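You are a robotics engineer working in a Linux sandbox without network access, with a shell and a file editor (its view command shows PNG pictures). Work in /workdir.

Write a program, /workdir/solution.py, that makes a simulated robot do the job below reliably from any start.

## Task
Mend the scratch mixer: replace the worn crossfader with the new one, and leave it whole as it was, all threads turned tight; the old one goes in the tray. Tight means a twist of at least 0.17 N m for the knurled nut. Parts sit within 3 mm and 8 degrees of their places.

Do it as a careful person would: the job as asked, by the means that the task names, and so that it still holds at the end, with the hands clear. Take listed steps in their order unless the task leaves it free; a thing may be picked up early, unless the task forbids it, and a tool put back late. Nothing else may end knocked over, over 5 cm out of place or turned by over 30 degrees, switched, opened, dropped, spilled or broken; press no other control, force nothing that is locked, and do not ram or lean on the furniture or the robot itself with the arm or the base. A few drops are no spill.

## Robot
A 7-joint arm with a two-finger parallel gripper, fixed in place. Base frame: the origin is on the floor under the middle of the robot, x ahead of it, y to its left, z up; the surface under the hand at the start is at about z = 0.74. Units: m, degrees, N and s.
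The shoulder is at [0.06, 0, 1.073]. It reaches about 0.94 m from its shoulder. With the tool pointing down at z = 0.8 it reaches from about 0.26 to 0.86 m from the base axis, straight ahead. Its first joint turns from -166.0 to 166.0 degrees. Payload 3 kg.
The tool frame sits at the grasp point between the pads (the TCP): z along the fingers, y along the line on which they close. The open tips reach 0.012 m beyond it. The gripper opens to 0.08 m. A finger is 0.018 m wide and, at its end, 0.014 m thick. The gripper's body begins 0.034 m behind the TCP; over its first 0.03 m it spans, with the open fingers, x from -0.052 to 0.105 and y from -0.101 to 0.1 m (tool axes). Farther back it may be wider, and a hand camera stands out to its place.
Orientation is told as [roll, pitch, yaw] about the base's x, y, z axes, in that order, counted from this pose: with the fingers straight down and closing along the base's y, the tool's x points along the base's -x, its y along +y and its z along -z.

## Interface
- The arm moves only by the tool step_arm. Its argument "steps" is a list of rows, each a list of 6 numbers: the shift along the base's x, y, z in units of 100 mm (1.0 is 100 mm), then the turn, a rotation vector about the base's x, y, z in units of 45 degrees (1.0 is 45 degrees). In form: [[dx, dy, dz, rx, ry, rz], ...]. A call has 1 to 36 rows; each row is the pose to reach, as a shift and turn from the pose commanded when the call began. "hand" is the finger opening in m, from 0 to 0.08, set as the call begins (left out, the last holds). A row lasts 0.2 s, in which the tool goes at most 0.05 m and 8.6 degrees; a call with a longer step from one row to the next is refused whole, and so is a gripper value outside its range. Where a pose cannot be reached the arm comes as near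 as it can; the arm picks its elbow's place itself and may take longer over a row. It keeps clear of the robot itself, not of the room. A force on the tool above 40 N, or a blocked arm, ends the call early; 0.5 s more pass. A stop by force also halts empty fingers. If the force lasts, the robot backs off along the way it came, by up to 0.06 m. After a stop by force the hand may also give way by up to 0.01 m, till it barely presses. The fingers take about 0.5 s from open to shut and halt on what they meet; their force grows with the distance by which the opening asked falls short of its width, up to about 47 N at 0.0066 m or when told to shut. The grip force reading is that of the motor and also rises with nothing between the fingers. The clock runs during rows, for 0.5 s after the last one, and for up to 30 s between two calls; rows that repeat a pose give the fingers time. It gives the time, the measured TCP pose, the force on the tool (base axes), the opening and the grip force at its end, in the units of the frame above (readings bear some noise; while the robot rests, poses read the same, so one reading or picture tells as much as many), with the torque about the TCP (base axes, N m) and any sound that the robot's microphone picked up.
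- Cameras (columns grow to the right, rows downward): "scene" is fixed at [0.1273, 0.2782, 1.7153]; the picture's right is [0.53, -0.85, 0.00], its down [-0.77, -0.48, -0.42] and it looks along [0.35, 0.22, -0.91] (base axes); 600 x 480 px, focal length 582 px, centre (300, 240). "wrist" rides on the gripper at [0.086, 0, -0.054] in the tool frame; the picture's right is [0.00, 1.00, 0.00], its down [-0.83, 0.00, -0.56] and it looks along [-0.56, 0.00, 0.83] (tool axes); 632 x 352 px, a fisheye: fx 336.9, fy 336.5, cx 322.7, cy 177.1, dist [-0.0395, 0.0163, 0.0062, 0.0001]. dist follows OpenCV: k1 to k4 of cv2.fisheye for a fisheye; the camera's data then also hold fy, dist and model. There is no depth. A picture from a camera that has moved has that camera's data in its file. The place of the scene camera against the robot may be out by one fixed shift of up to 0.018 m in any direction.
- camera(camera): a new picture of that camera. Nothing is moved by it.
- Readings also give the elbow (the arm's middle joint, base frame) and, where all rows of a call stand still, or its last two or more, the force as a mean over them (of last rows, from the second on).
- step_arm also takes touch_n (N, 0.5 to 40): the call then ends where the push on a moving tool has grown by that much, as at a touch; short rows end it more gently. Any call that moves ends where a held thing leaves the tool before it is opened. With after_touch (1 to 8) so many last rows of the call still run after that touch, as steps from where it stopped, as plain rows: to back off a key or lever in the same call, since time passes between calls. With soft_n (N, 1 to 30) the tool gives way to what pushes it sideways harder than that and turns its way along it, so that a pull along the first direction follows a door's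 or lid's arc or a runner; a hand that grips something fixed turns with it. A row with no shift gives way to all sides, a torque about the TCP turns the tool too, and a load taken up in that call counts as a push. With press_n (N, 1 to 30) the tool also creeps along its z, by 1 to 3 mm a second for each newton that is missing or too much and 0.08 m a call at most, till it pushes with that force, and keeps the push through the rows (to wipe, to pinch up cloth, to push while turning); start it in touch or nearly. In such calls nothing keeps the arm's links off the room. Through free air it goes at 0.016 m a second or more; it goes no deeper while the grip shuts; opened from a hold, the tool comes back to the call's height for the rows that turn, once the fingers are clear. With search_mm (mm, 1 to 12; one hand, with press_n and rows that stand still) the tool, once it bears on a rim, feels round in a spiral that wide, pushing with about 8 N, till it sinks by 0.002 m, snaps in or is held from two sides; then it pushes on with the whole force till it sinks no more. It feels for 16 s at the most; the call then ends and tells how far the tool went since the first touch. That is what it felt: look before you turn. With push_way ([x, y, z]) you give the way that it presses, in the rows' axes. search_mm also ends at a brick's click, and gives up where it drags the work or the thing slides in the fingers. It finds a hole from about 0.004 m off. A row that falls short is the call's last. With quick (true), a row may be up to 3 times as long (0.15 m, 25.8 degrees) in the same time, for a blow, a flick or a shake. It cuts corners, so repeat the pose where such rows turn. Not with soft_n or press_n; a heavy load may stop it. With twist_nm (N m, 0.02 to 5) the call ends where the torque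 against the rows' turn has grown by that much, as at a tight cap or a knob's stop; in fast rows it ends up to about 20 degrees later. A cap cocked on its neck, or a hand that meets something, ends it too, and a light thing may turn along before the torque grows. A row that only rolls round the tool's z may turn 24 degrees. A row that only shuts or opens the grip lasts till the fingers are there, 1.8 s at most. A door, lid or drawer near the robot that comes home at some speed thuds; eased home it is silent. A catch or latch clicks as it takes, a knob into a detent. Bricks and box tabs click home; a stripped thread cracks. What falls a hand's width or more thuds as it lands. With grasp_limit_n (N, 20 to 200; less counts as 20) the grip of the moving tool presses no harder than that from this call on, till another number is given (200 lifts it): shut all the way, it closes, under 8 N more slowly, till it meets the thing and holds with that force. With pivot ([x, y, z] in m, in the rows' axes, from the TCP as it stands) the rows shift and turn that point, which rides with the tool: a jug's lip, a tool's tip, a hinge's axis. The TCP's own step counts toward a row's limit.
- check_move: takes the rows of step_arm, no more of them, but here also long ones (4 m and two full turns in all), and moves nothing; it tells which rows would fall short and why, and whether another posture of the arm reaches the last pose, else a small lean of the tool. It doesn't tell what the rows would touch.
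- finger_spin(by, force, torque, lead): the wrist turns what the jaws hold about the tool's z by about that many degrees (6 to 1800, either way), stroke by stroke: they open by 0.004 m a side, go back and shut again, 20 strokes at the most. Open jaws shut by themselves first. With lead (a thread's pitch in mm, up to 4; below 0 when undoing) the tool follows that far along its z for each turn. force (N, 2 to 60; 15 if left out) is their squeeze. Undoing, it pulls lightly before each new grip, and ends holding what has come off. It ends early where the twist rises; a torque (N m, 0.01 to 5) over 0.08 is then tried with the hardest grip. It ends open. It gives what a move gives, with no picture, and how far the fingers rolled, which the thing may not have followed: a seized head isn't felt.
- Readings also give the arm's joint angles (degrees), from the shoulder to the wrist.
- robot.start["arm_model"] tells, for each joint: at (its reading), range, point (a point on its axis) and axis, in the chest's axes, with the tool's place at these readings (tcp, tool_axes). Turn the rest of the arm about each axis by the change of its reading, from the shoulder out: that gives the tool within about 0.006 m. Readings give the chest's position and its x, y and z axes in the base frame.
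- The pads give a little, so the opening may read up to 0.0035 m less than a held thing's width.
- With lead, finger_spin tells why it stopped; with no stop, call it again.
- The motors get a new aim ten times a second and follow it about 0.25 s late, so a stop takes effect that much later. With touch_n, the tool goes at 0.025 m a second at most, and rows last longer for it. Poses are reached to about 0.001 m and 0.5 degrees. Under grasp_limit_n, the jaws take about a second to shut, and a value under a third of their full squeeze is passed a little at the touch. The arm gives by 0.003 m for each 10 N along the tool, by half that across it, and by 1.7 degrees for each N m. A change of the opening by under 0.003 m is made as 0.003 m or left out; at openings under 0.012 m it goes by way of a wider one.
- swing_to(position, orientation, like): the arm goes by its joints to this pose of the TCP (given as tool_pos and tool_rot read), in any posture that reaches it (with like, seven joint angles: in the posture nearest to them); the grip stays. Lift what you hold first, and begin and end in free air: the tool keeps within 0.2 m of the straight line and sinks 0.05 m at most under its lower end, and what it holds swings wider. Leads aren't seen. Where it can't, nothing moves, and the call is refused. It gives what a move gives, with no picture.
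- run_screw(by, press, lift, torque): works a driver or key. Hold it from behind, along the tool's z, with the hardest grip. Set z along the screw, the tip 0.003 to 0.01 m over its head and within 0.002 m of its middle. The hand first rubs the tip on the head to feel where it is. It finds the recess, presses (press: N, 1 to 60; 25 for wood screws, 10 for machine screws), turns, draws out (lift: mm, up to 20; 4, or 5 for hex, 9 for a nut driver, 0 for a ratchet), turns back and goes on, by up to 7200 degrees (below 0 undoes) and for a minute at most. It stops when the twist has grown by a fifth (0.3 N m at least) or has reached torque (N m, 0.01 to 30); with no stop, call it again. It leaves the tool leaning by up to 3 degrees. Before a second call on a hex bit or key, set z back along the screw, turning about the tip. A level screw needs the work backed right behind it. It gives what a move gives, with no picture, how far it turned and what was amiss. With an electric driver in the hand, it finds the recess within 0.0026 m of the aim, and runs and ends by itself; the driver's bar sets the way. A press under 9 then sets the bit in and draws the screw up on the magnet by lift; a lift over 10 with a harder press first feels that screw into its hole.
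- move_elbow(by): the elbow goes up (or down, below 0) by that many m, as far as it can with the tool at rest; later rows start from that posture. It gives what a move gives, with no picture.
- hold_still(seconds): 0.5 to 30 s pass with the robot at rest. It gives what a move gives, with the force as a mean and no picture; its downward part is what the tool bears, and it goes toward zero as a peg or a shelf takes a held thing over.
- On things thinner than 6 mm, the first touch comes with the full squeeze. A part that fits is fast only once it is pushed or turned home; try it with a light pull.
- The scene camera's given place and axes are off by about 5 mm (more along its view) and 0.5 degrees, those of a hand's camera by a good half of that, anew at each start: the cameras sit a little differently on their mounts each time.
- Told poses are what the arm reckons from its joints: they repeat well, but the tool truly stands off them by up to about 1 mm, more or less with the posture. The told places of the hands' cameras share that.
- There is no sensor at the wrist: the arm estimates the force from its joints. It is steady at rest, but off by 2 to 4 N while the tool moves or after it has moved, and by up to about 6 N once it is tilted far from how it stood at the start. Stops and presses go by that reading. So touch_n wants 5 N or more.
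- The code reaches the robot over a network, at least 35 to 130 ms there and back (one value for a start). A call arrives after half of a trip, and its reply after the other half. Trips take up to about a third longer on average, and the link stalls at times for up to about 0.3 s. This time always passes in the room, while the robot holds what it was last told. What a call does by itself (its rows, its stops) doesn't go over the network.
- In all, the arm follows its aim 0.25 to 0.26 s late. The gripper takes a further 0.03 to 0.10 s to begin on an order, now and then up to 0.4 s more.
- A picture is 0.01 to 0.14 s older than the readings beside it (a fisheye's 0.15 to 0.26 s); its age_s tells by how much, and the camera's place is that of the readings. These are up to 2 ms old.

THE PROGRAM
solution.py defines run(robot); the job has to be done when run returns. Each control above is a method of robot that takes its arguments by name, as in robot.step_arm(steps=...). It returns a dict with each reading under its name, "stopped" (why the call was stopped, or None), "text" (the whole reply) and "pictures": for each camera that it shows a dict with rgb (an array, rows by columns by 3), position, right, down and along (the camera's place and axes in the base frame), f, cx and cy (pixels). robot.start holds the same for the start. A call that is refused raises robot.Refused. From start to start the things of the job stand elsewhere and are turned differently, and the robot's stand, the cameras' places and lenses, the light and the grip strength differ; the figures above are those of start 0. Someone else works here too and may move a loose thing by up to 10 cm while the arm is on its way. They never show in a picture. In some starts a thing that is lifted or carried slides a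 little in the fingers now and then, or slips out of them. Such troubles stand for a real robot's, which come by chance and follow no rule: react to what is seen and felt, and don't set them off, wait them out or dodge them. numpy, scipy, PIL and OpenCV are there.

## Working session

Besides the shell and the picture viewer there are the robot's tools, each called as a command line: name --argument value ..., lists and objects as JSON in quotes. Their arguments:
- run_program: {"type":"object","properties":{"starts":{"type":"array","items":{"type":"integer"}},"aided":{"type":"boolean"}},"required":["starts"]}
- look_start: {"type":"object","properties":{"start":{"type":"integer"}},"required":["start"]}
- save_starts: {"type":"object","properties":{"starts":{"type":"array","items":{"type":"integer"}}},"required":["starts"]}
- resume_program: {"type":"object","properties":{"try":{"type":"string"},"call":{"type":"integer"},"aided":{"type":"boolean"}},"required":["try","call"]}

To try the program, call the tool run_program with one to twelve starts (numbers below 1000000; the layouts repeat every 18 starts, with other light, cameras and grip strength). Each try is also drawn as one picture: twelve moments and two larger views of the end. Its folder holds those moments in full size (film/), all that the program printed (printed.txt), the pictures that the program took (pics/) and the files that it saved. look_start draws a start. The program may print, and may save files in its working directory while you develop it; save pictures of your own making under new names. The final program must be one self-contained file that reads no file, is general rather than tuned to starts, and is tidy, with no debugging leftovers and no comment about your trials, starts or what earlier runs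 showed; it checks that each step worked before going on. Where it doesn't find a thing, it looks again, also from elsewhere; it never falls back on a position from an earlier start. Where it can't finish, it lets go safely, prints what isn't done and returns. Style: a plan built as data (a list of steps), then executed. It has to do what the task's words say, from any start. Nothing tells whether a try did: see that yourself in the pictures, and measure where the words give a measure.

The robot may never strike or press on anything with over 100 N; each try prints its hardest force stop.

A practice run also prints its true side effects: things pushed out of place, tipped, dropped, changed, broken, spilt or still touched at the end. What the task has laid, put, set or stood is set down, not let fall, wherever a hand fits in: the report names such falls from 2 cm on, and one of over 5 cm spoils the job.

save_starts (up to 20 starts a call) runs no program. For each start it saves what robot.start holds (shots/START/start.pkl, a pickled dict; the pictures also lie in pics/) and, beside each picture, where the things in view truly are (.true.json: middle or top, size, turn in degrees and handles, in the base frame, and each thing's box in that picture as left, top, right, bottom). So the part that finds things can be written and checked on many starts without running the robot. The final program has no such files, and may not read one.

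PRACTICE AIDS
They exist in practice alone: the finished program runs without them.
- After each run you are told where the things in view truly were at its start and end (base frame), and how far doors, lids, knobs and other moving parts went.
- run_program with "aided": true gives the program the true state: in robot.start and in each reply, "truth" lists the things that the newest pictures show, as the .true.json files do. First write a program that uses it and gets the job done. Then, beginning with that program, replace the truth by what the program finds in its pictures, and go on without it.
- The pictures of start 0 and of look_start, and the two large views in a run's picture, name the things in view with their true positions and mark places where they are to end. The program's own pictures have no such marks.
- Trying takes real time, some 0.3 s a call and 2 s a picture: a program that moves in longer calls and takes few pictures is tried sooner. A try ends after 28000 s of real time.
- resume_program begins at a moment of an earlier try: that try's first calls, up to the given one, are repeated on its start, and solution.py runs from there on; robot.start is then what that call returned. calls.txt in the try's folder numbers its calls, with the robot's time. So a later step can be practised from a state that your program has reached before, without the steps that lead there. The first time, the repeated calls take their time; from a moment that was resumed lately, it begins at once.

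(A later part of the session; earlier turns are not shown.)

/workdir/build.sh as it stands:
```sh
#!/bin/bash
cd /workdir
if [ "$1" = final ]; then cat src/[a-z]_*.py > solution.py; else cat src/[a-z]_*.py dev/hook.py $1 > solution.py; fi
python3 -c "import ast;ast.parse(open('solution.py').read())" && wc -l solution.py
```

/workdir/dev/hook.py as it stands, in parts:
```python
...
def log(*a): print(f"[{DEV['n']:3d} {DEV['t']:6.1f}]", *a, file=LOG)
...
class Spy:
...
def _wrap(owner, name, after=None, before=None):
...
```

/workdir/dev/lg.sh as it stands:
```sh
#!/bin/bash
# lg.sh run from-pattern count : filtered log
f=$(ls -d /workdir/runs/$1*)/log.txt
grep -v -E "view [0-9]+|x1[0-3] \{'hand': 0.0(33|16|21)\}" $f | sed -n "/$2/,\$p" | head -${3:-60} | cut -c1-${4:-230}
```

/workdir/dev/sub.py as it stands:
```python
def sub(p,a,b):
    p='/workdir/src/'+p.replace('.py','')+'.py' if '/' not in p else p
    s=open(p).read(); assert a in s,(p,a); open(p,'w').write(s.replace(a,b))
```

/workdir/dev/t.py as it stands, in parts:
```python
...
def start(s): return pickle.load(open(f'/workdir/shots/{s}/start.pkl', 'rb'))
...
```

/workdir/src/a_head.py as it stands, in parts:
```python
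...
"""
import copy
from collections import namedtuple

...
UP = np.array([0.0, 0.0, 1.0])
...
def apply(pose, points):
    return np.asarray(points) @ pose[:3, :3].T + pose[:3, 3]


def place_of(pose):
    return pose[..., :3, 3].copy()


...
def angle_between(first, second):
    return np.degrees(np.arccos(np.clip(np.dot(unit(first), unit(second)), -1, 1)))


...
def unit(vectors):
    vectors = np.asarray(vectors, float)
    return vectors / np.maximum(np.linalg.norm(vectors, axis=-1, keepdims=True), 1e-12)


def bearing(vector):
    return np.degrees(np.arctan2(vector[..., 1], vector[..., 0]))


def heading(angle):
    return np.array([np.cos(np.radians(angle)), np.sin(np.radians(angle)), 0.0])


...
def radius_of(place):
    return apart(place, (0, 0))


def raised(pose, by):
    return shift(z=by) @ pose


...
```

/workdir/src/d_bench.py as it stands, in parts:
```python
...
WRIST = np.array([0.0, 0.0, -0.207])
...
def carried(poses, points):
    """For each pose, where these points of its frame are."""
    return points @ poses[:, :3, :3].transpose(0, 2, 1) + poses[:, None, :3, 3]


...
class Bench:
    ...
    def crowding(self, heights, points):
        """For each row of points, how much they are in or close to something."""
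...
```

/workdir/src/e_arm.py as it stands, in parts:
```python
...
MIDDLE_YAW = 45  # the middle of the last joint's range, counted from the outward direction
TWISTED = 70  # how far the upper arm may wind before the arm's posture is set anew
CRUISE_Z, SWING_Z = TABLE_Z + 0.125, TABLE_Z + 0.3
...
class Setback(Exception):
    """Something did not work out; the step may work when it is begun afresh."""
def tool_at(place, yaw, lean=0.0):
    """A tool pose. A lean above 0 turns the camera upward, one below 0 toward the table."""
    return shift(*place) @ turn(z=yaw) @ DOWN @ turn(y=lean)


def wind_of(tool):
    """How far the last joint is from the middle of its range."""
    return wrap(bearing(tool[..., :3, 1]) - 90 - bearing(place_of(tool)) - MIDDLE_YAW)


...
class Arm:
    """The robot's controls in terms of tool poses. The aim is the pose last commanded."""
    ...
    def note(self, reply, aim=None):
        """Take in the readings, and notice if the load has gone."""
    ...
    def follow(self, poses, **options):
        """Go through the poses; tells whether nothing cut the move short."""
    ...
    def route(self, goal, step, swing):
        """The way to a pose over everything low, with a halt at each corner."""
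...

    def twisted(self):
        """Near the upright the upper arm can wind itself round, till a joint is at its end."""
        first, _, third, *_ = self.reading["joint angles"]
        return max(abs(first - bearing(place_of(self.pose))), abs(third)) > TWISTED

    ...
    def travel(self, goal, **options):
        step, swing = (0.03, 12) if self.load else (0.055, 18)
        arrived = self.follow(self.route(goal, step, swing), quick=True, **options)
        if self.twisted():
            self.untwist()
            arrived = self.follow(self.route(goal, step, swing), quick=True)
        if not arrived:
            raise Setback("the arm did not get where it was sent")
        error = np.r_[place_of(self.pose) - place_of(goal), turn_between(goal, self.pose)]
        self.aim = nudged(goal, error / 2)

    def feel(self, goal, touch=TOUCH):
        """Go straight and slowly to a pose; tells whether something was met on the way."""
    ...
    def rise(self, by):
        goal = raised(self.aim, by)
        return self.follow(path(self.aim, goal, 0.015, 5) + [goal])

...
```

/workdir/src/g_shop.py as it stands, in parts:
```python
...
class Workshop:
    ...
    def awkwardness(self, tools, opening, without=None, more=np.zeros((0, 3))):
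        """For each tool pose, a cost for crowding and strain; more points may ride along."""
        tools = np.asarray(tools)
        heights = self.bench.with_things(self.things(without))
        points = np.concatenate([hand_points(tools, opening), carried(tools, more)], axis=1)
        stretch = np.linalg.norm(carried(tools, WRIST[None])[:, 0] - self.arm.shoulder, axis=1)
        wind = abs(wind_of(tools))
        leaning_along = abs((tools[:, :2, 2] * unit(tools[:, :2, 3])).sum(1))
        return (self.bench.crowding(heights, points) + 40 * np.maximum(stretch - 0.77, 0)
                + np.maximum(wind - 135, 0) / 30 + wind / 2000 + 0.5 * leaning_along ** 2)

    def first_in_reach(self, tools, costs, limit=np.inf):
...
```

```bash
cd /workdir; dev/lg.sh 027_start31 "do the right nut up" 16 260 | sed -E 's/ J [-0-9 ]+/ /'; grep -h "search_mm" runs/027*/log.txt runs/024*/log.txt | sed -E 's/ J [-0-9 ]+/ /' | cut -c1-260; for r in 14 30; do grep -B7 "SETBACK the fingers missed" runs/027_start$r/log.txt | grep -v "view [0-9]" | sed -E 's/ J [-0-9 ]+/ /' | cut -c1-200;  grep -A14 "SETBACK the fingers missed" runs/027_start$r/log.txt | grep shows | cut -c1-200; done
```

```text
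[291  525.9] ===== do the right nut up tight
[292  525.9] chose cost 0.01 (best 0.01) (535.6 111.9 865.0 yaw -123.2 tilt 180.0) wind 0
[293  528.1]    x7 {'hand': 0.08} [535.3, 111.5, 864.4] [-0.1, -0.2, 57.2] F [1.9, 0.7, 1.4] gap 79.7 
[294  528.1] sightings right nut [('0.82', '(534.6 114.4 740.0 yaw -0.0 tilt 0.0)')]
[294  528.1] shows right nut True 0.82 ['0.82', '0.72'] (534.5 114.5 740.0 yaw -74.7 tilt 0.3) TRUE d=[0.5, 0.4, -0.5] yaw -73.0 tilt 0
[295  528.1] chose cost 0.08 (best 0.08) (534.6 114.4 756.0 yaw -134.7 tilt 179.7) wind -12
[296  530.0]    x2 {'hand': 0.045} [534.8, 115.0, 811.1] [0.2, 0.0, 45.2] F [0.5, 0.7, 0.6] gap 44.6 
[297  530.0] shows right nut True 0.81 [] (524.2 97.8 740.0 yaw -138.4 tilt 0.3) TRUE d=[18.2, 29.7, -2.5] yaw -48.0 tilt 39
[298  532.2]    x7 {'hand': 0.045} [523.8, 97.6, 790.6] [0.2, 0.0, 41.7] F [1.0, 1.6, 0.9] gap 44.6 
[299  535.2]    x12 {'touch_n': 7} [524.0, 97.4, 755.7] [0.2, 0.0, 41.7] F [0.4, 2.9, 0.7] gap 44.6 
[300  536.2]    x1 {'hand': 0} [524.5, 97.7, 755.8] [0.2, 0.0, 41.7] F [0.4, 2.6, 1.0] gap 0.0 
[300  536.2] !!!!! SETBACK the fingers missed the right nut
[301  537.2]    x1 {'hand': 0.016} [524.5, 97.8, 755.8] [0.2, 0.0, 41.7] F [0.4, 2.7, 1.1] gap 16.1 
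[302  539.5]    x9  [524.5, 97.2, 864.8] [0.1, 0.0, 41.7] F [-0.6, 1.2, 0.7] gap 16.1 
[303  539.5] chose cost 0.01 (best 0.01) (524.2 97.7 865.0 yaw -124.4 tilt 180.0) wind 0
[304  541.1]    x2 {'hand': 0.08} [524.5, 97.2, 865.1] [0.1, 0.1, 55.5] F [-0.4, 1.5, 0.4] gap 79.9 
[241  397.7]    x5 {'press_n': 26, 'search_mm': 3} [554.8, 395.9, 808.8] [0.2, -0.1, 98.0] F [-2.1, -2.6, 2.5] gap 21.3 the tool went since the first touch: [0.0001, 0.0, -0.007] / heard: snap / stopped in row 5: it sank and bears again, or is held from two si
[336  569.0]    x5 {'press_n': 6, 'search_mm': 3} [561.7, 342.4, 833.8] [-0.5, -0.4, 98.6] F [0.8, 1.3, -0.4] gap 23.8 the tool went since the first touch: [-0.0005, -0.0006, 0.0001] / stopped in row 5: it sank and bears again, or is held from two sides; the c
[391  685.9]    x5 {'press_n': 15, 'search_mm': 3} [552.4, 392.2, 829.2] [0.1, -0.2, 7.6] F [-0.9, 1.2, 0.2] gap 14.5 the tool went since the first touch: [-0.001, 0.0005, -0.0091] / stopped in row 5: it sank and bears again, or is held from two sides; the com
[211  369.7]    x5 {'press_n': 26, 'search_mm': 3} [438.1, 428.6, 809.1] [-0.3, -0.1, 92.8] F [-0.1, -1.1, 0.4] gap 21.3 the tool went since the first touch: [-0.0001, 0.0004, -0.0081] / heard: snap / stopped in row 5: it sank and bears again, or is held from 
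[211  358.5]    x5 {'press_n': 26, 'search_mm': 3} [580.9, 376.3, 808.5] [-0.3, 0.2, 95.4] F [-1.3, -1.5, 1.3] gap 21.4 the tool went since the first touch: [-0.0003, 0.0001, -0.0078] / heard: snap / stopped in row 5: it sank and bears again, or is held from t
[360  637.9]    x5 {'press_n': 15, 'search_mm': 3} [576.7, 380.7, 828.7] [0.1, -0.3, 3.3] F [1.1, -0.9, 2.6] gap 14.6 the tool went since the first touch: [0.0004, -0.0008, -0.0091] / stopped in row 5: it sank and bears again, or is held from two sides; the co
[214  370.3]    x5 {'press_n': 26, 'search_mm': 3} [595.3, 464.5, 809.3] [0.0, 1.5, 86.1] F [1.9, 1.1, -1.9] gap 21.2 the tool went since the first touch: [-0.0002, 0.0, -0.0091] / heard: snap / stopped in row 5: it sank and bears again, or is held from two si
[363  656.5]    x5 {'press_n': 15, 'search_mm': 3} [593.0, 459.6, 828.6] [0.9, 0.2, -2.8] F [0.1, 0.8, 0.2] gap 14.5 the tool went since the first touch: [0.0019, -0.0013, -0.0099] / stopped in row 5: it sank and bears again, or is held from two sides; the com
[211  360.2]    x5 {'press_n': 26, 'search_mm': 3} [549.7, 326.9, 809.3] [0.2, 0.3, 70.2] F [0.5, -0.1, 1.2] gap 21.4 the tool went since the first touch: [0.0001, -0.0003, -0.0083] / heard: snap / stopped in row 5: it sank and bears again, or is held from two
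[360  639.9]    x5 {'press_n': 15, 'search_mm': 3} [546.9, 327.4, 829.1] [0.7, -0.3, -20.6] F [-0.2, -0.4, 2.3] gap 14.6 the tool went since the first touch: [-0.0009, -0.0008, 0.0001] / stopped in row 5: it sank and bears again, or is held from two sides; the
[211  357.5]    x5 {'press_n': 26, 'search_mm': 3} [675.1, -67.8, 808.5] [0.0, 0.2, 46.2] F [-0.2, 0.4, 3.1] gap 21.2 the tool went since the first touch: [-0.0007, -0.0007, -0.0088] / heard: snap / stopped in row 5: it sank and bears again, or is held from tw
[232  400.9]    x5 {'press_n': 8, 'search_mm': 3} [676.6, -65.9, 807.9] [-0.1, -0.5, 44.9] F [6.5, -1.0, 8.0] gap 39.6 the tool went since the first touch: [0.0003, 0.0012, -0.0016]
[361  662.3]    x5 {'press_n': 15, 'search_mm': 3} [674.5, -65.4, 829.3] [0.6, -0.3, -45.3] F [2.0, 1.4, 1.9] gap 14.8 the tool went since the first touch: [-0.0007, -0.0004, 0.0001] / stopped in row 5: it sank and bears again, or is held from two sides; the c
[211  365.2]    x5 {'press_n': 26, 'search_mm': 3} [519.4, 406.5, 808.5] [-0.1, -0.2, 82.9] F [-0.7, -0.2, 3.2] gap 21.4 the tool went since the first touch: [-0.0003, 0.0, -0.0083] / heard: snap / stopped in row 5: it sank and bears again, or is held from two
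[232  396.7]    x5 {'press_n': 8, 'search_mm': 3} [520.0, 404.7, 809.3] [0.1, 0.2, 82.6] F [-1.0, -0.3, 2.1] gap 39.5 the tool went since the first touch: [-0.0007, -0.0012, -0.027] / stopped in row 5: it sank and bears again, or is held from two sides; the co
[253  425.2]    x5 {'press_n': 6, 'search_mm': 3} [526.3, 456.8, 833.4] [0.8, 1.7, 82.5] F [-1.3, 0.4, 2.2] gap 23.9 the tool went since the first touch: [-0.0012, 0.0006, -0.004] / stopped in row 5: it sank and bears again, or is held from two sides; the comm
[308  541.5]    x5 {'press_n': 6, 'search_mm': 3} [511.4, 357.0, 833.5] [0.4, 0.8, 81.9] F [-2.3, 2.8, 1.0] gap 23.5 the tool went since the first touch: [-0.0009, 0.0005, -0.0039] / stopped in row 5: it sank and bears again, or is held from two sides; the com
[363  658.4]    x5 {'press_n': 15, 'search_mm': 3} [518.3, 407.9, 829.1] [0.7, 1.3, -8.3] F [1.1, 1.6, 2.2] gap 14.7 the tool went since the first touch: [0.0022, -0.0002, -0.01] / stopped in row 5: it sank and bears again, or is held from two sides; the comma
[222  377.2]    x5 {'press_n': 26, 'search_mm': 3} [400.1, 438.5, 808.6] [-0.1, 0.1, 103.5] F [0.6, -2.1, 1.6] gap 21.2 the tool went since the first touch: [0.0, 0.0, -0.0076] / heard: snap / stopped in row 5: it sank and bears again, or is held from two side
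[211  367.9]    x5 {'press_n': 26, 'search_mm': 3} [600.6, 350.8, 809.3] [0.1, -0.1, 96.2] F [0.0, 3.2, 2.5] gap 21.4 the tool went since the first touch: [0.0, -0.0001, -0.007] / heard: snap / stopped in row 5: it sank and bears again, or is held from two sid
[252  425.0]    x5 {'press_n': 6, 'search_mm': 3} [595.6, 401.6, 833.4] [0.2, 0.5, 96.1] F [1.3, 0.3, 3.0] gap 23.5 the tool went since the first touch: [-0.0004, -0.0007, -0.0037] / stopped in row 5: it sank and bears again, or is held from two sides; the com
[211  371.6]    x5 {'press_n': 26, 'search_mm': 3} [555.2, 396.5, 808.5] [0.1, -0.1, 98.3] F [0.6, 0.8, 5.0] gap 21.4 the tool went since the first touch: [-0.0014, 0.0018, -0.01] / heard: snap / stopped in row 5: the force on the tool passed its limit at 40 N
[306  545.1]    x5 {'press_n': 6, 'search_mm': 3} [562.0, 345.8, 832.9] [-0.6, -0.4, 98.5] F [-0.7, 0.1, 3.6] gap 23.6 the tool went since the first touch: [-0.0007, -0.0004, 0.0] / stopped in row 5: it sank and bears again, or is held from two sides; the comm
[211  362.6]    x5 {'press_n': 26, 'search_mm': 3} [538.6, 374.0, 808.9] [-0.2, -0.3, 77.9] F [0.4, 2.0, 1.1] gap 21.2 the tool went since the first touch: [-0.0002, 0.0, -0.007] / heard: snap / stopped in row 5: it sank and bears again, or is held from two si
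[252  416.7]    x5 {'press_n': 6, 'search_mm': 3} [549.5, 423.8, 833.0] [0.5, 0.3, 78.0] F [-0.8, 2.1, 1.9] gap 24.1 the tool went since the first touch: [-0.001, 0.0007, -0.0041] / stopped in row 5: it sank and bears again, or is held from two sides; the comm
[307  538.5]    x5 {'press_n': 6, 'search_mm': 3} [528.1, 323.6, 832.6] [0.1, 0.5, 77.8] F [-0.9, 0.4, 0.5] gap 23.4 the tool went since the first touch: [-0.001, 0.0006, -0.004] / stopped in row 5: it sank and bears again, or is held from two sides; the comma
[226  384.4]    x5 {'press_n': 26, 'search_mm': 3} [454.1, 295.8, 808.5] [-0.2, 0.1, 90.6] F [1.2, -0.6, 4.6] gap 21.3 the tool went since the first touch: [0.0, -0.0009, -0.0089] / heard: snap / stopped in row 5: it sank and bears again, or is held from two s
[211  385.2]    x5 {'press_n': 26, 'search_mm': 3} [399.4, 436.8, 809.2] [0.1, -0.1, 103.6] F [-0.7, 0.4, 0.3] gap 21.2 the tool went since the first touch: [0.0, 0.0002, -0.0076] / heard: snap / stopped in row 5: it sank and bears again, or is held from two s
[211  383.2]    x5 {'press_n': 26, 'search_mm': 3} [598.5, 349.6, 808.1] [0.3, 0.5, 95.6] F [0.6, 1.2, 1.7] gap 21.5 the tool went since the first touch: [0.0, 0.0011, -0.0095] / heard: snap / stopped in row 5: it sank and bears again, or is held from two side
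[252  438.4]    x5 {'press_n': 6, 'search_mm': 3} [593.6, 400.4, 833.5] [0.3, -0.1, 95.5] F [1.1, 0.0, 0.2] gap 24.1 the tool went since the first touch: [0.0, 0.0, 0.0] / stopped in row 5: it sank and bears again, or is held from two sides; the commanded pose
[211  379.0]    x5 {'press_n': 26, 'search_mm': 3} [455.4, 299.6, 808.7] [0.0, 0.0, 90.8] F [-1.8, -1.6, 3.5] gap 21.4 the tool went since the first touch: [0.0, 0.0002, -0.0085] / heard: snap / stopped in row 5: it sank and bears again, or is held from two si
[306  547.0]    x5 {'press_n': 6, 'search_mm': 3} [456.5, 245.4, 833.4] [0.2, 0.3, 90.8] F [-1.1, -1.9, 0.9] gap 24.0 the tool went since the first touch: [-0.0007, 0.0002, -0.0038] / stopped in row 5: it sank and bears again, or is held from two sides; the co
[217  411.6]    x5 {'press_n': 26, 'search_mm': 3} [415.5, 428.9, 808.7] [-0.8, 0.1, 80.1] F [0.2, -1.3, 0.8] gap 21.2 the tool went since the first touch: [0.0001, 0.0005, -0.0055] / heard: snap / stopped in row 5: it sank and bears again, or is held from two
[312  588.7]    x5 {'press_n': 6, 'search_mm': 3} [407.0, 377.0, 833.5] [0.1, 0.3, 80.1] F [-1.3, -0.7, -0.7] gap 24.1 the tool went since the first touch: [-0.0012, 0.0, -0.004] / stopped in row 5: it sank and bears again, or is held from two sides; the comma
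[211  370.4]    x5 {'press_n': 26, 'search_mm': 3} [576.7, 467.3, 808.9] [-0.5, 0.4, 94.4] F [-1.9, 0.2, 1.8] gap 21.2 the tool went since the first touch: [-0.0002, -0.0001, -0.0079] / heard: snap / stopped in row 5: it sank and bears again, or is held from t
[252  427.2]    x5 {'press_n': 6, 'search_mm': 3} [572.7, 518.7, 833.3] [0.1, -0.1, 94.5] F [-1.0, 1.1, 1.5] gap 23.6 the tool went since the first touch: [-0.0013, 0.0, -0.0037] / stopped in row 5: it sank and bears again, or is held from two sides; the comma
[307  547.3]    x5 {'press_n': 6, 'search_mm': 3} [579.0, 418.7, 835.4] [0.1, 0.0, 93.9] F [-0.8, -0.8, 0.8] gap 23.6 the tool went since the first touch: [-0.0007, 0.0005, -0.0037] / stopped in row 5: it sank and bears again, or is held from two sides; the co
[211  361.5]    x5 {'press_n': 26, 'search_mm': 3} [611.3, 451.9, 808.8] [0.3, 0.2, 83.9] F [-3.9, -3.5, 2.8] gap 21.0 the tool went since the first touch: [0.0002, -0.0001, -0.0076] / heard: snap / stopped in row 5: it sank and bears again, or is held from tw
[211  367.3]    x5 {'press_n': 26, 'search_mm': 3} [603.9, 469.0, 808.6] [-0.1, 0.0, 92.2] F [0.8, -0.4, 1.5] gap 21.3 the tool went since the first touch: [-0.0001, 0.0001, -0.0071] / heard: snap / stopped in row 5: it sank and bears again, or is held from tw
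[266  428.6]    x5 {'press_n': 26, 'search_mm': 3} [457.2, 280.6, 808.2] [-0.3, -0.2, 93.3] F [0.6, -2.3, 4.5] gap 21.4 the tool went since the first touch: [-0.0001, -0.0006, -0.0087] / heard: snap / stopped in row 5: it sank and bears again, or is held from 
[415  712.9]    x5 {'press_n': 15, 'search_mm': 3} [455.0, 282.7, 829.0] [-0.1, -0.1, 2.6] F [1.5, -1.1, 1.1] gap 14.6 the tool went since the first touch: [0.0, -0.0009, -0.0091] / stopped in row 5: it sank and bears again, or is held from two sides; the comm
[216  385.7]    x5 {'press_n': 26, 'search_mm': 3} [504.8, 285.0, 808.3] [0.1, 0.0, 91.7] F [1.4, 1.6, 0.2] gap 21.5 the tool went since the first touch: [0.0003, 0.0009, -0.0091] / heard: snap / stopped in row 5: it sank and bears again, or is held from two s
[272  519.8]    x5 {'press_n': 26, 'search_mm': 3} [437.5, 427.2, 808.6] [-0.6, 0.1, 93.4] F [-0.5, -0.2, 1.9] gap 21.3 the tool went since the first touch: [-0.0003, -0.0001, -0.0052] / heard: snap / hardest press of base, trunk or arm so far: 45 N / stopped 
[313  574.7]    x5 {'press_n': 6, 'search_mm': 3} [434.6, 478.1, 833.1] [0.3, 0.4, 94.1] F [-0.3, -2.1, 2.2] gap 23.5 the tool went since the first touch: [-0.0011, 0.0001, -0.0035] / hardest press of base, trunk or arm so far: 45 N / stopped in row 5: it sank
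[368  696.7]    x5 {'press_n': 6, 'search_mm': 3} [440.3, 376.6, 833.5] [0.1, 0.1, 93.7] F [0.1, -1.4, 0.9] gap 23.8 the tool went since the first touch: [-0.0012, 0.0, -0.0039] / hardest press of base, trunk or arm so far: 45 N / stopped in row 5: it sank and
[ 85  158.3] chose cost 0.07 (best 0.07) (631.7 123.8 766.0 yaw -89.5 tilt 180.0) wind 34
[ 86  161.0]    x5 {'hand': 0.04} [631.7, 123.7, 821.3] [0.3, -0.3, 90.4] F [-0.3, -0.7, -0.2] gap 39.5 
[ 87  161.0] shows new fader True 0.79 [] (629.6 124.7 751.0 yaw 90.5 tilt 90.0) TRUE d=[-56.3, -21.2, 0.0] yaw 88.0 tilt 90
[ 88  162.1]    x2 {'hand': 0.04} [636.6, 124.4, 800.7] [0.0, 0.1, 90.3] F [-0.6, 0.2, -0.7] gap 39.5 
[ 89  165.1]    x12 {'touch_n': 7} [636.9, 125.1, 766.3] [0.0, 0.1, 90.3] F [0.0, 0.0, 1.1] gap 39.5 
[ 90  166.0]    x1 {'hand': 0} [636.9, 125.1, 766.4] [0.0, 0.1, 90.8] F [0.5, 0.1, 0.5] gap 0.0 
[ 90  166.0] !!!!! SETBACK the fingers missed the new fader
[ 95  170.5] shows new fader True 0.00 ['0.75', '0.65'] (685.7 146.1 751.0 yaw 88.6 tilt 90.0) TRUE d=[-0.2, -0.1, 0.0] yaw 88.0 tilt 90
[ 98  173.0] shows new fader True 0.77 [] (685.4 145.3 751.0 yaw 88.2 tilt 90.0) TRUE d=[-0.5, -1.1, 0.0] yaw 88.0 tilt 90
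[ 85  156.1] chose cost 0.08 (best 0.08) (395.3 240.3 766.0 yaw -145.3 tilt 180.0) wind -42
[ 86  159.3]    x8 {'hand': 0.04} [394.9, 240.2, 821.7] [0.0, 0.0, 34.6] F [-1.0, -3.2, 1.5] gap 39.9 
[ 87  159.3] shows new fader True 0.73 [] (397.4 234.7 751.0 yaw -145.2 tilt 90.0) TRUE d=[12.7, -54.0, 0.0] yaw -143.0 tilt 90
[ 88  160.4]    x2 {'hand': 0.04} [393.3, 240.4, 801.0] [0.0, 0.0, 34.6] F [0.0, -0.9, 1.0] gap 39.9 
[ 89  163.4]    x12 {'touch_n': 7} [394.2, 241.3, 766.1] [0.0, 0.0, 34.6] F [-1.9, -2.2, -2.0] gap 39.9 
[ 90  164.3]    x1 {'hand': 0} [394.2, 241.3, 766.1] [0.0, 0.0, 35.1] F [-1.9, -2.0, -1.2] gap 0.0 
[ 90  164.3] !!!!! SETBACK the fingers missed the new fader
[ 95  168.9] shows new fader True 0.00 ['0.70', '0.61'] (384.8 293.4 751.0 yaw -143.8 tilt 90.0) TRUE d=[0.8, 0.6, 0.0] yaw -143.0 tilt 90
[ 98  171.5] shows new fader True 0.73 [] (384.0 293.0 751.0 yaw -143.8 tilt 90.0) TRUE d=[0.1, 0.1, 0.0] yaw -143.0 tilt 90
```

```bash
cd /workdir; grep -l "hardest press of base" runs/0[12]*/log.txt; for f in $(grep -l "hardest press of base" runs/02[3-7]*/log.txt); do n=$(grep -n "hardest press of base" $f | head -1 | cut -d: -f1); sed -n "$((n-14)),$((n+3))p" $f | grep -v "view [0-9]" | cut -c1-260; done
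```

```text
runs/024_start24/log.txt
[159  325.2]    x1 {'hand': 0.04} [556.9, 126.0, 766.6] [-0.2, -0.2, 180.0] F [0.2, -0.5, -0.4] gap 40.0 
[160  326.8]    x5  [556.6, 125.7, 821.3] [-0.2, -0.2, 180.0] F [-0.1, -0.2, -0.4] gap 40.0 
[161  326.8] shows new fader True 0.74 [] (557.6 118.9 751.0 yaw -179.4 tilt 90.1) TRUE d=[1.5, 0.0, -0.0] yaw -180.0 tilt 90
[162  326.8] chose cost 0.01 (best 0.01) (557.5 129.0 865.0 yaw -122.0 tilt 180.0) wind 0
[163  329.5]    x10 {'hand': 0.08} [557.8, 129.1, 864.8] [-0.1, -0.2, 58.0] F [-0.2, -2.2, 1.5] gap 80.0 
[164  329.5] sightings new fader [('0.71', '(557.9 118.5 751.0 yaw -179.1 tilt 90.0)')]
[164  329.5] shows new fader True 0.72 ['0.71', '0.64'] (557.9 118.5 751.0 yaw -179.2 tilt 90.1) TRUE d=[1.8, -0.4, -0.0] yaw -180.0 tilt 90
[165  329.5] chose cost 0.64 (best 0.64) (557.7 129.5 757.0 yaw -89.5 tilt 127.9) wind 33
[166  332.9]    x10 {'hand': 0.08} [557.6, 129.0, 812.1] [-0.6, 51.9, 90.6] F [-1.9, -2.1, 3.5] gap 80.0 
[167  332.9] shows new fader True 0.75 [] (556.7 118.8 751.0 yaw -179.4 tilt 90.1) TRUE d=[0.6, -0.1, -0.0] yaw -180.0 tilt 90
[168  334.0]    x2 {'hand': 0.08} [557.0, 129.7, 791.6] [-0.1, 52.3, 90.5] F [-2.7, -3.1, 1.3] gap 80.0 
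[169  336.9]    x12 {'touch_n': 7} [558.1, 130.6, 760.9] [-0.9, 51.8, 89.8] F [-3.9, -1.8, 2.4] gap 80.0 the forearm leant on something, up to 35 N / hardest press of base, trunk or arm so far: 34 N
[170  338.2]    x1 {'hand': 0} [558.8, 131.4, 760.6] [-1.4, 51.7, 89.2] F [-3.5, -1.8, 1.2] gap 73.3 the forearm leant on something, up to 45 N / hardest press of base, trunk or arm so far: 45 N / stopped in row 1: the arm was blocked (forearm on something out
[171  338.2] in hand new fader True [0.84, 0.84, 0.84] off [-1.8  0.   3.5] [0. 0. 0.] TRUE d=[-0.0, -1.1, 0.0] yaw -180.0 tilt 90
```

```bash
cd /workdir; grep -E "^\[1(69|70) " runs/024_start24/log.txt | cut -c100-700; cat > solution.py <<'E'
def run(robot):
    print(robot.start["text"])
    robot.camera(camera="scene")
E
```

```text
 80.0 the forearm leant on something, up to 35 N / hardest press of base, trunk or arm so far: 34 N
3 the forearm leant on something, up to 45 N / hardest press of base, trunk or arm so far: 45 N / stopped in row 1: the arm was blocked (forearm on something outside); the commanded pose is now the measured one
```

resume_program --try "024_start24" --call 169

```text
start 24: the program ran to its end; ended at 337 s after 1 calls; force stops 0; side effects: scratch is still touched; picture: runs/028_start24/film.png
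truly, at the start (base frame, m): scratch mixer middle [0.514, 0.431, 0.781], turned -87.0 degrees; fader cover middle [0.438, 0.427, 0.804], turned -87.0 degrees; fader cap middle [0.438, 0.427, 0.824], turned -87.0 degrees; new crossfader middle [0.623, 0.198, 0.751], turned 41.0 degrees; knurled nut middle [0.435, 0.478, 0.82], turned -87.0 degrees; knurled nut middle [0.44, 0.376, 0.82], turned -87.0 degrees; worn crossfader middle [0.438, 0.427, 0.805], turned -87.0 degrees; scrap tray top [0.535, 0.631, 0.744], turned -82.0 degrees; scratch mixer channel two fader middle [0.545, 0.393, 0.801], slid to 0.036 (shut 0.0, open 0.045); scratch mixer channel one fader middle [0.541, 0.473, 0.801], slid to 0.036 (shut 0.0, open 0.045); scratch mixer channel two gain knob middle [0.599, 0.371, 0.803], turned to 0.0 degrees (shut -140.0, open 140.0); scratch mixer channel one gain knob middle [0.592, 0.499, 0.803], turned to 0.0 degrees (shut -140.0, open 140.0); spare part holder middle [0.535, 0.26, 0.747], turned -90.0 degrees
truly, at the end (base frame, m): scratch mixer middle [0.514, 0.431, 0.781], turned -87.0 degrees; fader cover middle [0.438, 0.427, 0.804], turned -87.0 degrees; fader cap middle [0.436, 0.209, 0.749], turned -15.0 degrees; new crossfader middle [0.556, 0.129, 0.751], turned -180.0 degrees; knurled nut middle [0.435, 0.478, 0.82], turned -87.0 degrees; knurled nut middle [0.415, 0.268, 0.748], turned -116.0 degrees; worn crossfader middle [0.438, 0.427, 0.805], turned -87.0 degrees; scrap tray top [0.535, 0.631, 0.744], turned -82.0 degrees; grille cap middle [0.58, 0.04, 0.75], turned -90.0 degrees; speaker driver middle [0.485, 0.04, 0.748], turned -90.0 degrees; spare part holder middle [0.535, 0.26, 0.747], turned -90.0 degrees; ear pad middle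 [0.675, 0.035, 0.749], turned -90.0 degrees; felt ring middle [0.485, -0.04, 0.749], turned -90.0 degrees; ear cup middle [0.605, -0.091, 0.753], turned -90.0 degrees; scratch mixer channel two gain knob middle [0.599, 0.372, 0.803], turned to -0.0 degrees (shut -140.0, open 140.0); scratch mixer channel two fader middle [0.545, 0.393, 0.801], slid to 0.036 (shut 0.0, open 0.045)
truly, parts that move: scratch mixer channel two fader slides from 0 (shut) to 45 (open) mm: 36 at the start, 36 to 36 on the way, 36 at the end; scratch mixer channel one fader slides from 0 (shut) to 45 (open) mm: 36 at the start, 36 to 36 on the way, 36 at the end; scratch mixer channel two gain knob turns from -140 (shut) to 140 (open) degrees: 0 at the start, 0 to 0 on the way, -0 at the end; scratch mixer channel one gain knob turns from -140 (shut) to 140 (open) degrees: 0 at the start, 0 to 0 on the way, 0 at the end
time_s: 336.9
tool_pos: [0.5579, 0.1307, 0.7609]
tool_rot: [-0.9, 51.8, 89.8]
contact_force: [-3.9, -1.8, 2.4]
moment: [0.31, -0.18, 0.34]
finger_gap: 0.08
grip_force: 0.1
joint angles: [89.0, 75.8, -60.5, 114.0, 24.6, 54.8, -73.1]
elbow: [0.1381, 0.315, 1.1111]
joints allow a turn about the tool's z of: [200.0, -180.0]
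the forearm leant on something, up to 35 N
chest position: [-0.0007, -0.0005, 1.073]
chest axes: [[1.0, 0.0, 0.0007], [0.0, 1.0, 0.0004], [-0.0007, -0.0004, 1.0]]
hardest press of base, trunk or arm so far: 34 N
```

```bash
cd /workdir; ls runs/028_start24/pics runs/028_start24/film; python3 - <<'E'
from PIL import Image
import glob
f=sorted(glob.glob('runs/028_start24/pics/*scene*.png'))[-1]
g=sorted(glob.glob('runs/028_start24/film/*'))[-1]
a=Image.open(f).convert('RGB'); b=Image.open(g).convert('RGB'); print(a.size,b.size)
c=Image.new('RGB',(a.width+b.width,max(a.height,b.height))); c.paste(a,(0,0)); c.paste(b,(a.width,0)); c.save('/tmp/a.png')
E
```

```text
runs/028_start24/film:
00_0s.png
01_19s.png
02_49s.png
03_72s.png
04_93s.png
05_119s.png
06_138s.png
07_168s.png
08_215s.png
09_256s.png
10_303s.png
11_337s.png

runs/028_start24/pics:
201_scene.json
201_scene.png
(600, 480) (640, 400)
```

View /tmp/a.png

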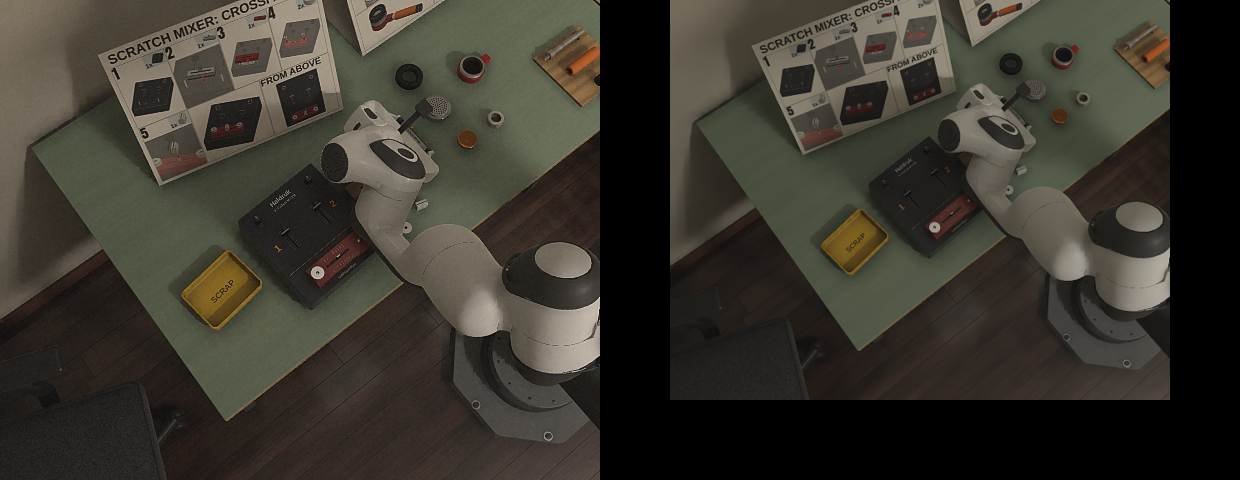

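```bash
cd /workdir; python3 - <<'E'
exec(open('dev/sub.py').read())
s=open('src/e_arm.py').read()
a=s.index('    def twisted(self):'); b=s.index('        error = np.r_[place_of(self.pose)')
s=s[:a]+'''    def elbow_is_out(self):
        wrist, elbow = apply(self.pose, WRIST) - self.shoulder, self.reading["elbow"] - self.shoulder
        return abs(elbow @ heading(bearing(wrist) + 90)) > 0.12

    def twisted(self):
        """Near the upright the upper arm can wind itself round, till a joint is at its end."""
        first, _, third, *_ = self.reading["joint angles"]
        return max(abs(first - bearing(place_of(self.pose))), abs(third)) > TWISTED

    def untwist(self):
        """Swing the arm into its plain posture, well above the table."""
        ahead = bearing(place_of(self.pose))
        self.rise(max(SWING_Z - self.aim[2, 3], 0.005))
        if self.pose[2, 3] > SWING_Z - 0.05:
            with contextlib.suppress(self.robot.Refused):
                self.note(self.robot.swing_to(
                    position=(0.6 * heading(ahead) + SWING_Z * UP).tolist(),
                    orientation=[0, 0, ahead + MIDDLE_YAW],
                    like=[ahead, 10, 0, 115, 0, 55, -MIDDLE_YAW]))

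    def travel(self, goal, **options):
        """Go to a pose in free air, and end there with the elbow up."""
        step, swing = (0.03, 12) if self.load else (0.055, 18)
        arrived = self.follow(self.route(goal, step, swing), quick=True, **options)
        if self.twisted() and (not arrived or angle_between(goal[:3, 2], -UP) < 10):
            self.untwist()
            arrived = self.follow(self.route(goal, step, swing), quick=True)
        if not arrived:
            raise Setback("the arm did not get where it was sent")
        if self.elbow_is_out():
            self.note(self.robot.move_elbow(by=0.3))
            self.follow([goal])
'''+s[b:]
open('src/e_arm.py','w').write(s)
sub('a_head','import copy\n','import contextlib\nimport copy\n')
E
cat > dev/twist.py <<'E'

def run(robot):
    robot.start.setdefault("arm_model", {"point": [[0.06,0,0]]*2})
    arm = Arm(Spy(robot))
    def p(t): print(t, arm.reading['time_s'], np.round(place_of(arm.pose)*1000,1), arm.reading["joint angles"], arm.reading['elbow'], [l for l in arm.text.split('\n')[8:] if not l.startswith(('chest','elbow','joint'))])
    p('start'); start = arm.aim
    arm.note(arm.robot.move_elbow(by=0.3)); p('elbow')
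    arm.travel(start); p('travel')
    arm.travel(raised(start, -0.02)); p('travel')
    arm.feel(raised(start, -0.055)); p('down')
    arm.rise(0.055); p('up')
    arm.travel(tool_at((0.42,0.27,0.865), 78)); p('vertical')
    arm.travel(tool_at((0.42,0.27,0.82), 0, -38)); p('lean out')
    arm.travel(tool_at((0.44,0.48,0.865), 90)); p('vertical')
    arm.travel(tool_at((0.54,0.02,0.82), -75, -34)); p('lean side')
    arm.travel(tool_at((0.54,0.02,0.865), 45)); p('vertical')
E
./build.sh dev/twist.py
```

```text
1668 solution.py
```

resume_program --try "024_start24" --call 167

```text
start 24: the program ran to its end; ended at 358 s after 12 calls; force stops 0; side effects: none; picture: runs/029_start24/film.png
truly, at the start (base frame, m): scratch mixer middle [0.514, 0.431, 0.781], turned -87.0 degrees; fader cover middle [0.438, 0.427, 0.804], turned -87.0 degrees; fader cap middle [0.438, 0.427, 0.824], turned -87.0 degrees; new crossfader middle [0.623, 0.198, 0.751], turned 41.0 degrees; knurled nut middle [0.435, 0.478, 0.82], turned -87.0 degrees; knurled nut middle [0.44, 0.376, 0.82], turned -87.0 degrees; worn crossfader middle [0.438, 0.427, 0.805], turned -87.0 degrees; scrap tray top [0.535, 0.631, 0.744], turned -82.0 degrees; scratch mixer channel two fader middle [0.545, 0.393, 0.801], slid to 0.036 (shut 0.0, open 0.045); scratch mixer channel one fader middle [0.541, 0.473, 0.801], slid to 0.036 (shut 0.0, open 0.045); scratch mixer channel two gain knob middle [0.599, 0.371, 0.803], turned to 0.0 degrees (shut -140.0, open 140.0); scratch mixer channel one gain knob middle [0.592, 0.499, 0.803], turned to 0.0 degrees (shut -140.0, open 140.0); spare part holder middle [0.535, 0.26, 0.747], turned -90.0 degrees
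truly, at the end (base frame, m): scratch mixer middle [0.514, 0.431, 0.781], turned -87.0 degrees; fader cover middle [0.438, 0.427, 0.804], turned -87.0 degrees; fader cap middle [0.436, 0.209, 0.749], turned -15.0 degrees; new crossfader middle [0.556, 0.129, 0.751], turned -180.0 degrees; knurled nut middle [0.435, 0.478, 0.82], turned -87.0 degrees; knurled nut middle [0.415, 0.268, 0.748], turned -116.0 degrees; worn crossfader middle [0.438, 0.427, 0.805], turned -87.0 degrees; scrap tray top [0.535, 0.631, 0.744], turned -82.0 degrees; grille cap middle [0.58, 0.04, 0.75], turned -90.0 degrees; speaker driver middle [0.485, 0.04, 0.748], turned -90.0 degrees; felt ring middle [0.485, -0.04, 0.749], turned -90.0 degrees; ear cup middle [0.605, -0.091, 0.753], turned -90.0 degrees; ear pad middle [0.675, 0.035, 0.749], turned -90.0 degrees; spare part holder middle [0.535, 0.26, 0.747], turned -90.0 degrees; handle stem middle [0.526, -0.278, 0.757], turned -25.0 degrees; handle parts holder middle [0.47, -0.28, 0.748], turned -90.0 degrees
truly, parts that move: scratch mixer channel two fader slides from 0 (shut) to 45 (open) mm: 36 at the start, 36 to 36 on the way, 36 at the end; scratch mixer channel one fader slides from 0 (shut) to 45 (open) mm: 36 at the start, 36 to 36 on the way, 36 at the end; scratch mixer channel two gain knob turns from -140 (shut) to 140 (open) degrees: 0 at the start, 0 to 0 on the way, 0 at the end; scratch mixer channel one gain knob turns from -140 (shut) to 140 (open) degrees: 0 at the start, 0 to 0 on the way, 0 at the end
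start 332.9 [557.5 129.  812.1] [92.4, 72.1, -65.5, 117.6, 22.5, 56.6, -76.1] [0.1222, 0.314, 1.1369] []
elbow 335.0 [557.6 129.2 812.1] [47.3, 36.0, -20.0, 116.1, -37.9, 63.1, -34.8] [0.2489, 0.1628, 1.283] ['out of reach, approached as far as the arm can: row 1']
travel 335.9 [557.7 129.2 812.1] [47.4, 36.0, -20.1, 116.1, -37.8, 63.0, -34.9] [0.2489, 0.1628, 1.283] []
travel 336.9 [557.4 129.1 791.9] [46.8, 38.7, -19.6, 115.2, -37.7, 61.6, -33.9] [0.257, 0.169, 1.271] []
down 339.9 [557.5 129.  756.9] [46.0, 43.5, -18.8, 113.2, -37.4, 59.2, -32.2] [0.2699, 0.179, 1.2491] []
up 341.4 [557.4 129.3 811.6] [46.7, 35.9, -19.4, 116.1, -38.2, 63.2, -34.6] [0.2501, 0.1621, 1.2831] []
vertical 343.4 [420.3 269.9 865.1] [42.1, 6.3, -5.0, 146.9, 1.3, 27.2, -42.2] [0.1511, 0.0732, 1.3779] []
lean out 345.9 [420.3 269.5 819.5] [71.7, 29.3, -12.3, 151.1, 57.0, -33.1, 4.8] [0.1472, 0.2081, 1.309] []
vertical 348.7 [439.6 480.3 865.2] [69.7, 28.4, -18.7, 113.4, 13.7, 40.2, -47.6] [0.1611, 0.1971, 1.3141] []
lean side 355.0 [539.9  20.4 820.2] [63.2, 29.9, -51.9, 140.7, -28.7, 22.6, 117.2] [0.2089, 0.151, 1.3209] []
vertical 358.1 [539.7  19.5 864.2] [-4.0, 10.2, 6.0, 141.4, -2.2, 28.4, -41.0] [0.197, -0.0009, 1.37] []
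```

```bash
cd /workdir; python3 - <<'E'
exec(open('dev/sub.py').read())
sub('g_shop','''        stretch = np.linalg.norm(carried(tools, WRIST[None])[:, 0] - self.arm.shoulder, axis=1)
        wind = abs(wind_of(tools))
        leaning_along = abs((tools[:, :2, 2] * unit(tools[:, :2, 3])).sum(1))
        return (self.bench.crowding(heights, points) + 40 * np.maximum(stretch - 0.77, 0)
                + np.maximum(wind - 135, 0) / 30 + wind / 2000 + 0.5 * leaning_along ** 2)
''','''        wrists = carried(tools, WRIST[None])[:, 0]
        stretch = np.linalg.norm(wrists - self.arm.shoulder, axis=1)
        wind = abs(wind_of(tools))
        leaning_along = (tools[:, :2, 2] * unit(tools[:, :2, 3])).sum(1)
        return (self.bench.crowding(heights, points) + 0.5 * leaning_along ** 2
                + 40 * np.maximum(stretch - 0.77, 0) + 12 * np.maximum(0.45 - radius_of(wrists), 0)
                + np.maximum(wind - 135, 0) / 30 + wind / 2000)
''')
E
cat >> dev/hook.py <<'E'
_wrap(Arm, 'elbow_is_out', lambda r, a: r and log('ELBOW OUT'))
E
./build.sh
```

```text
1655 solution.py
```

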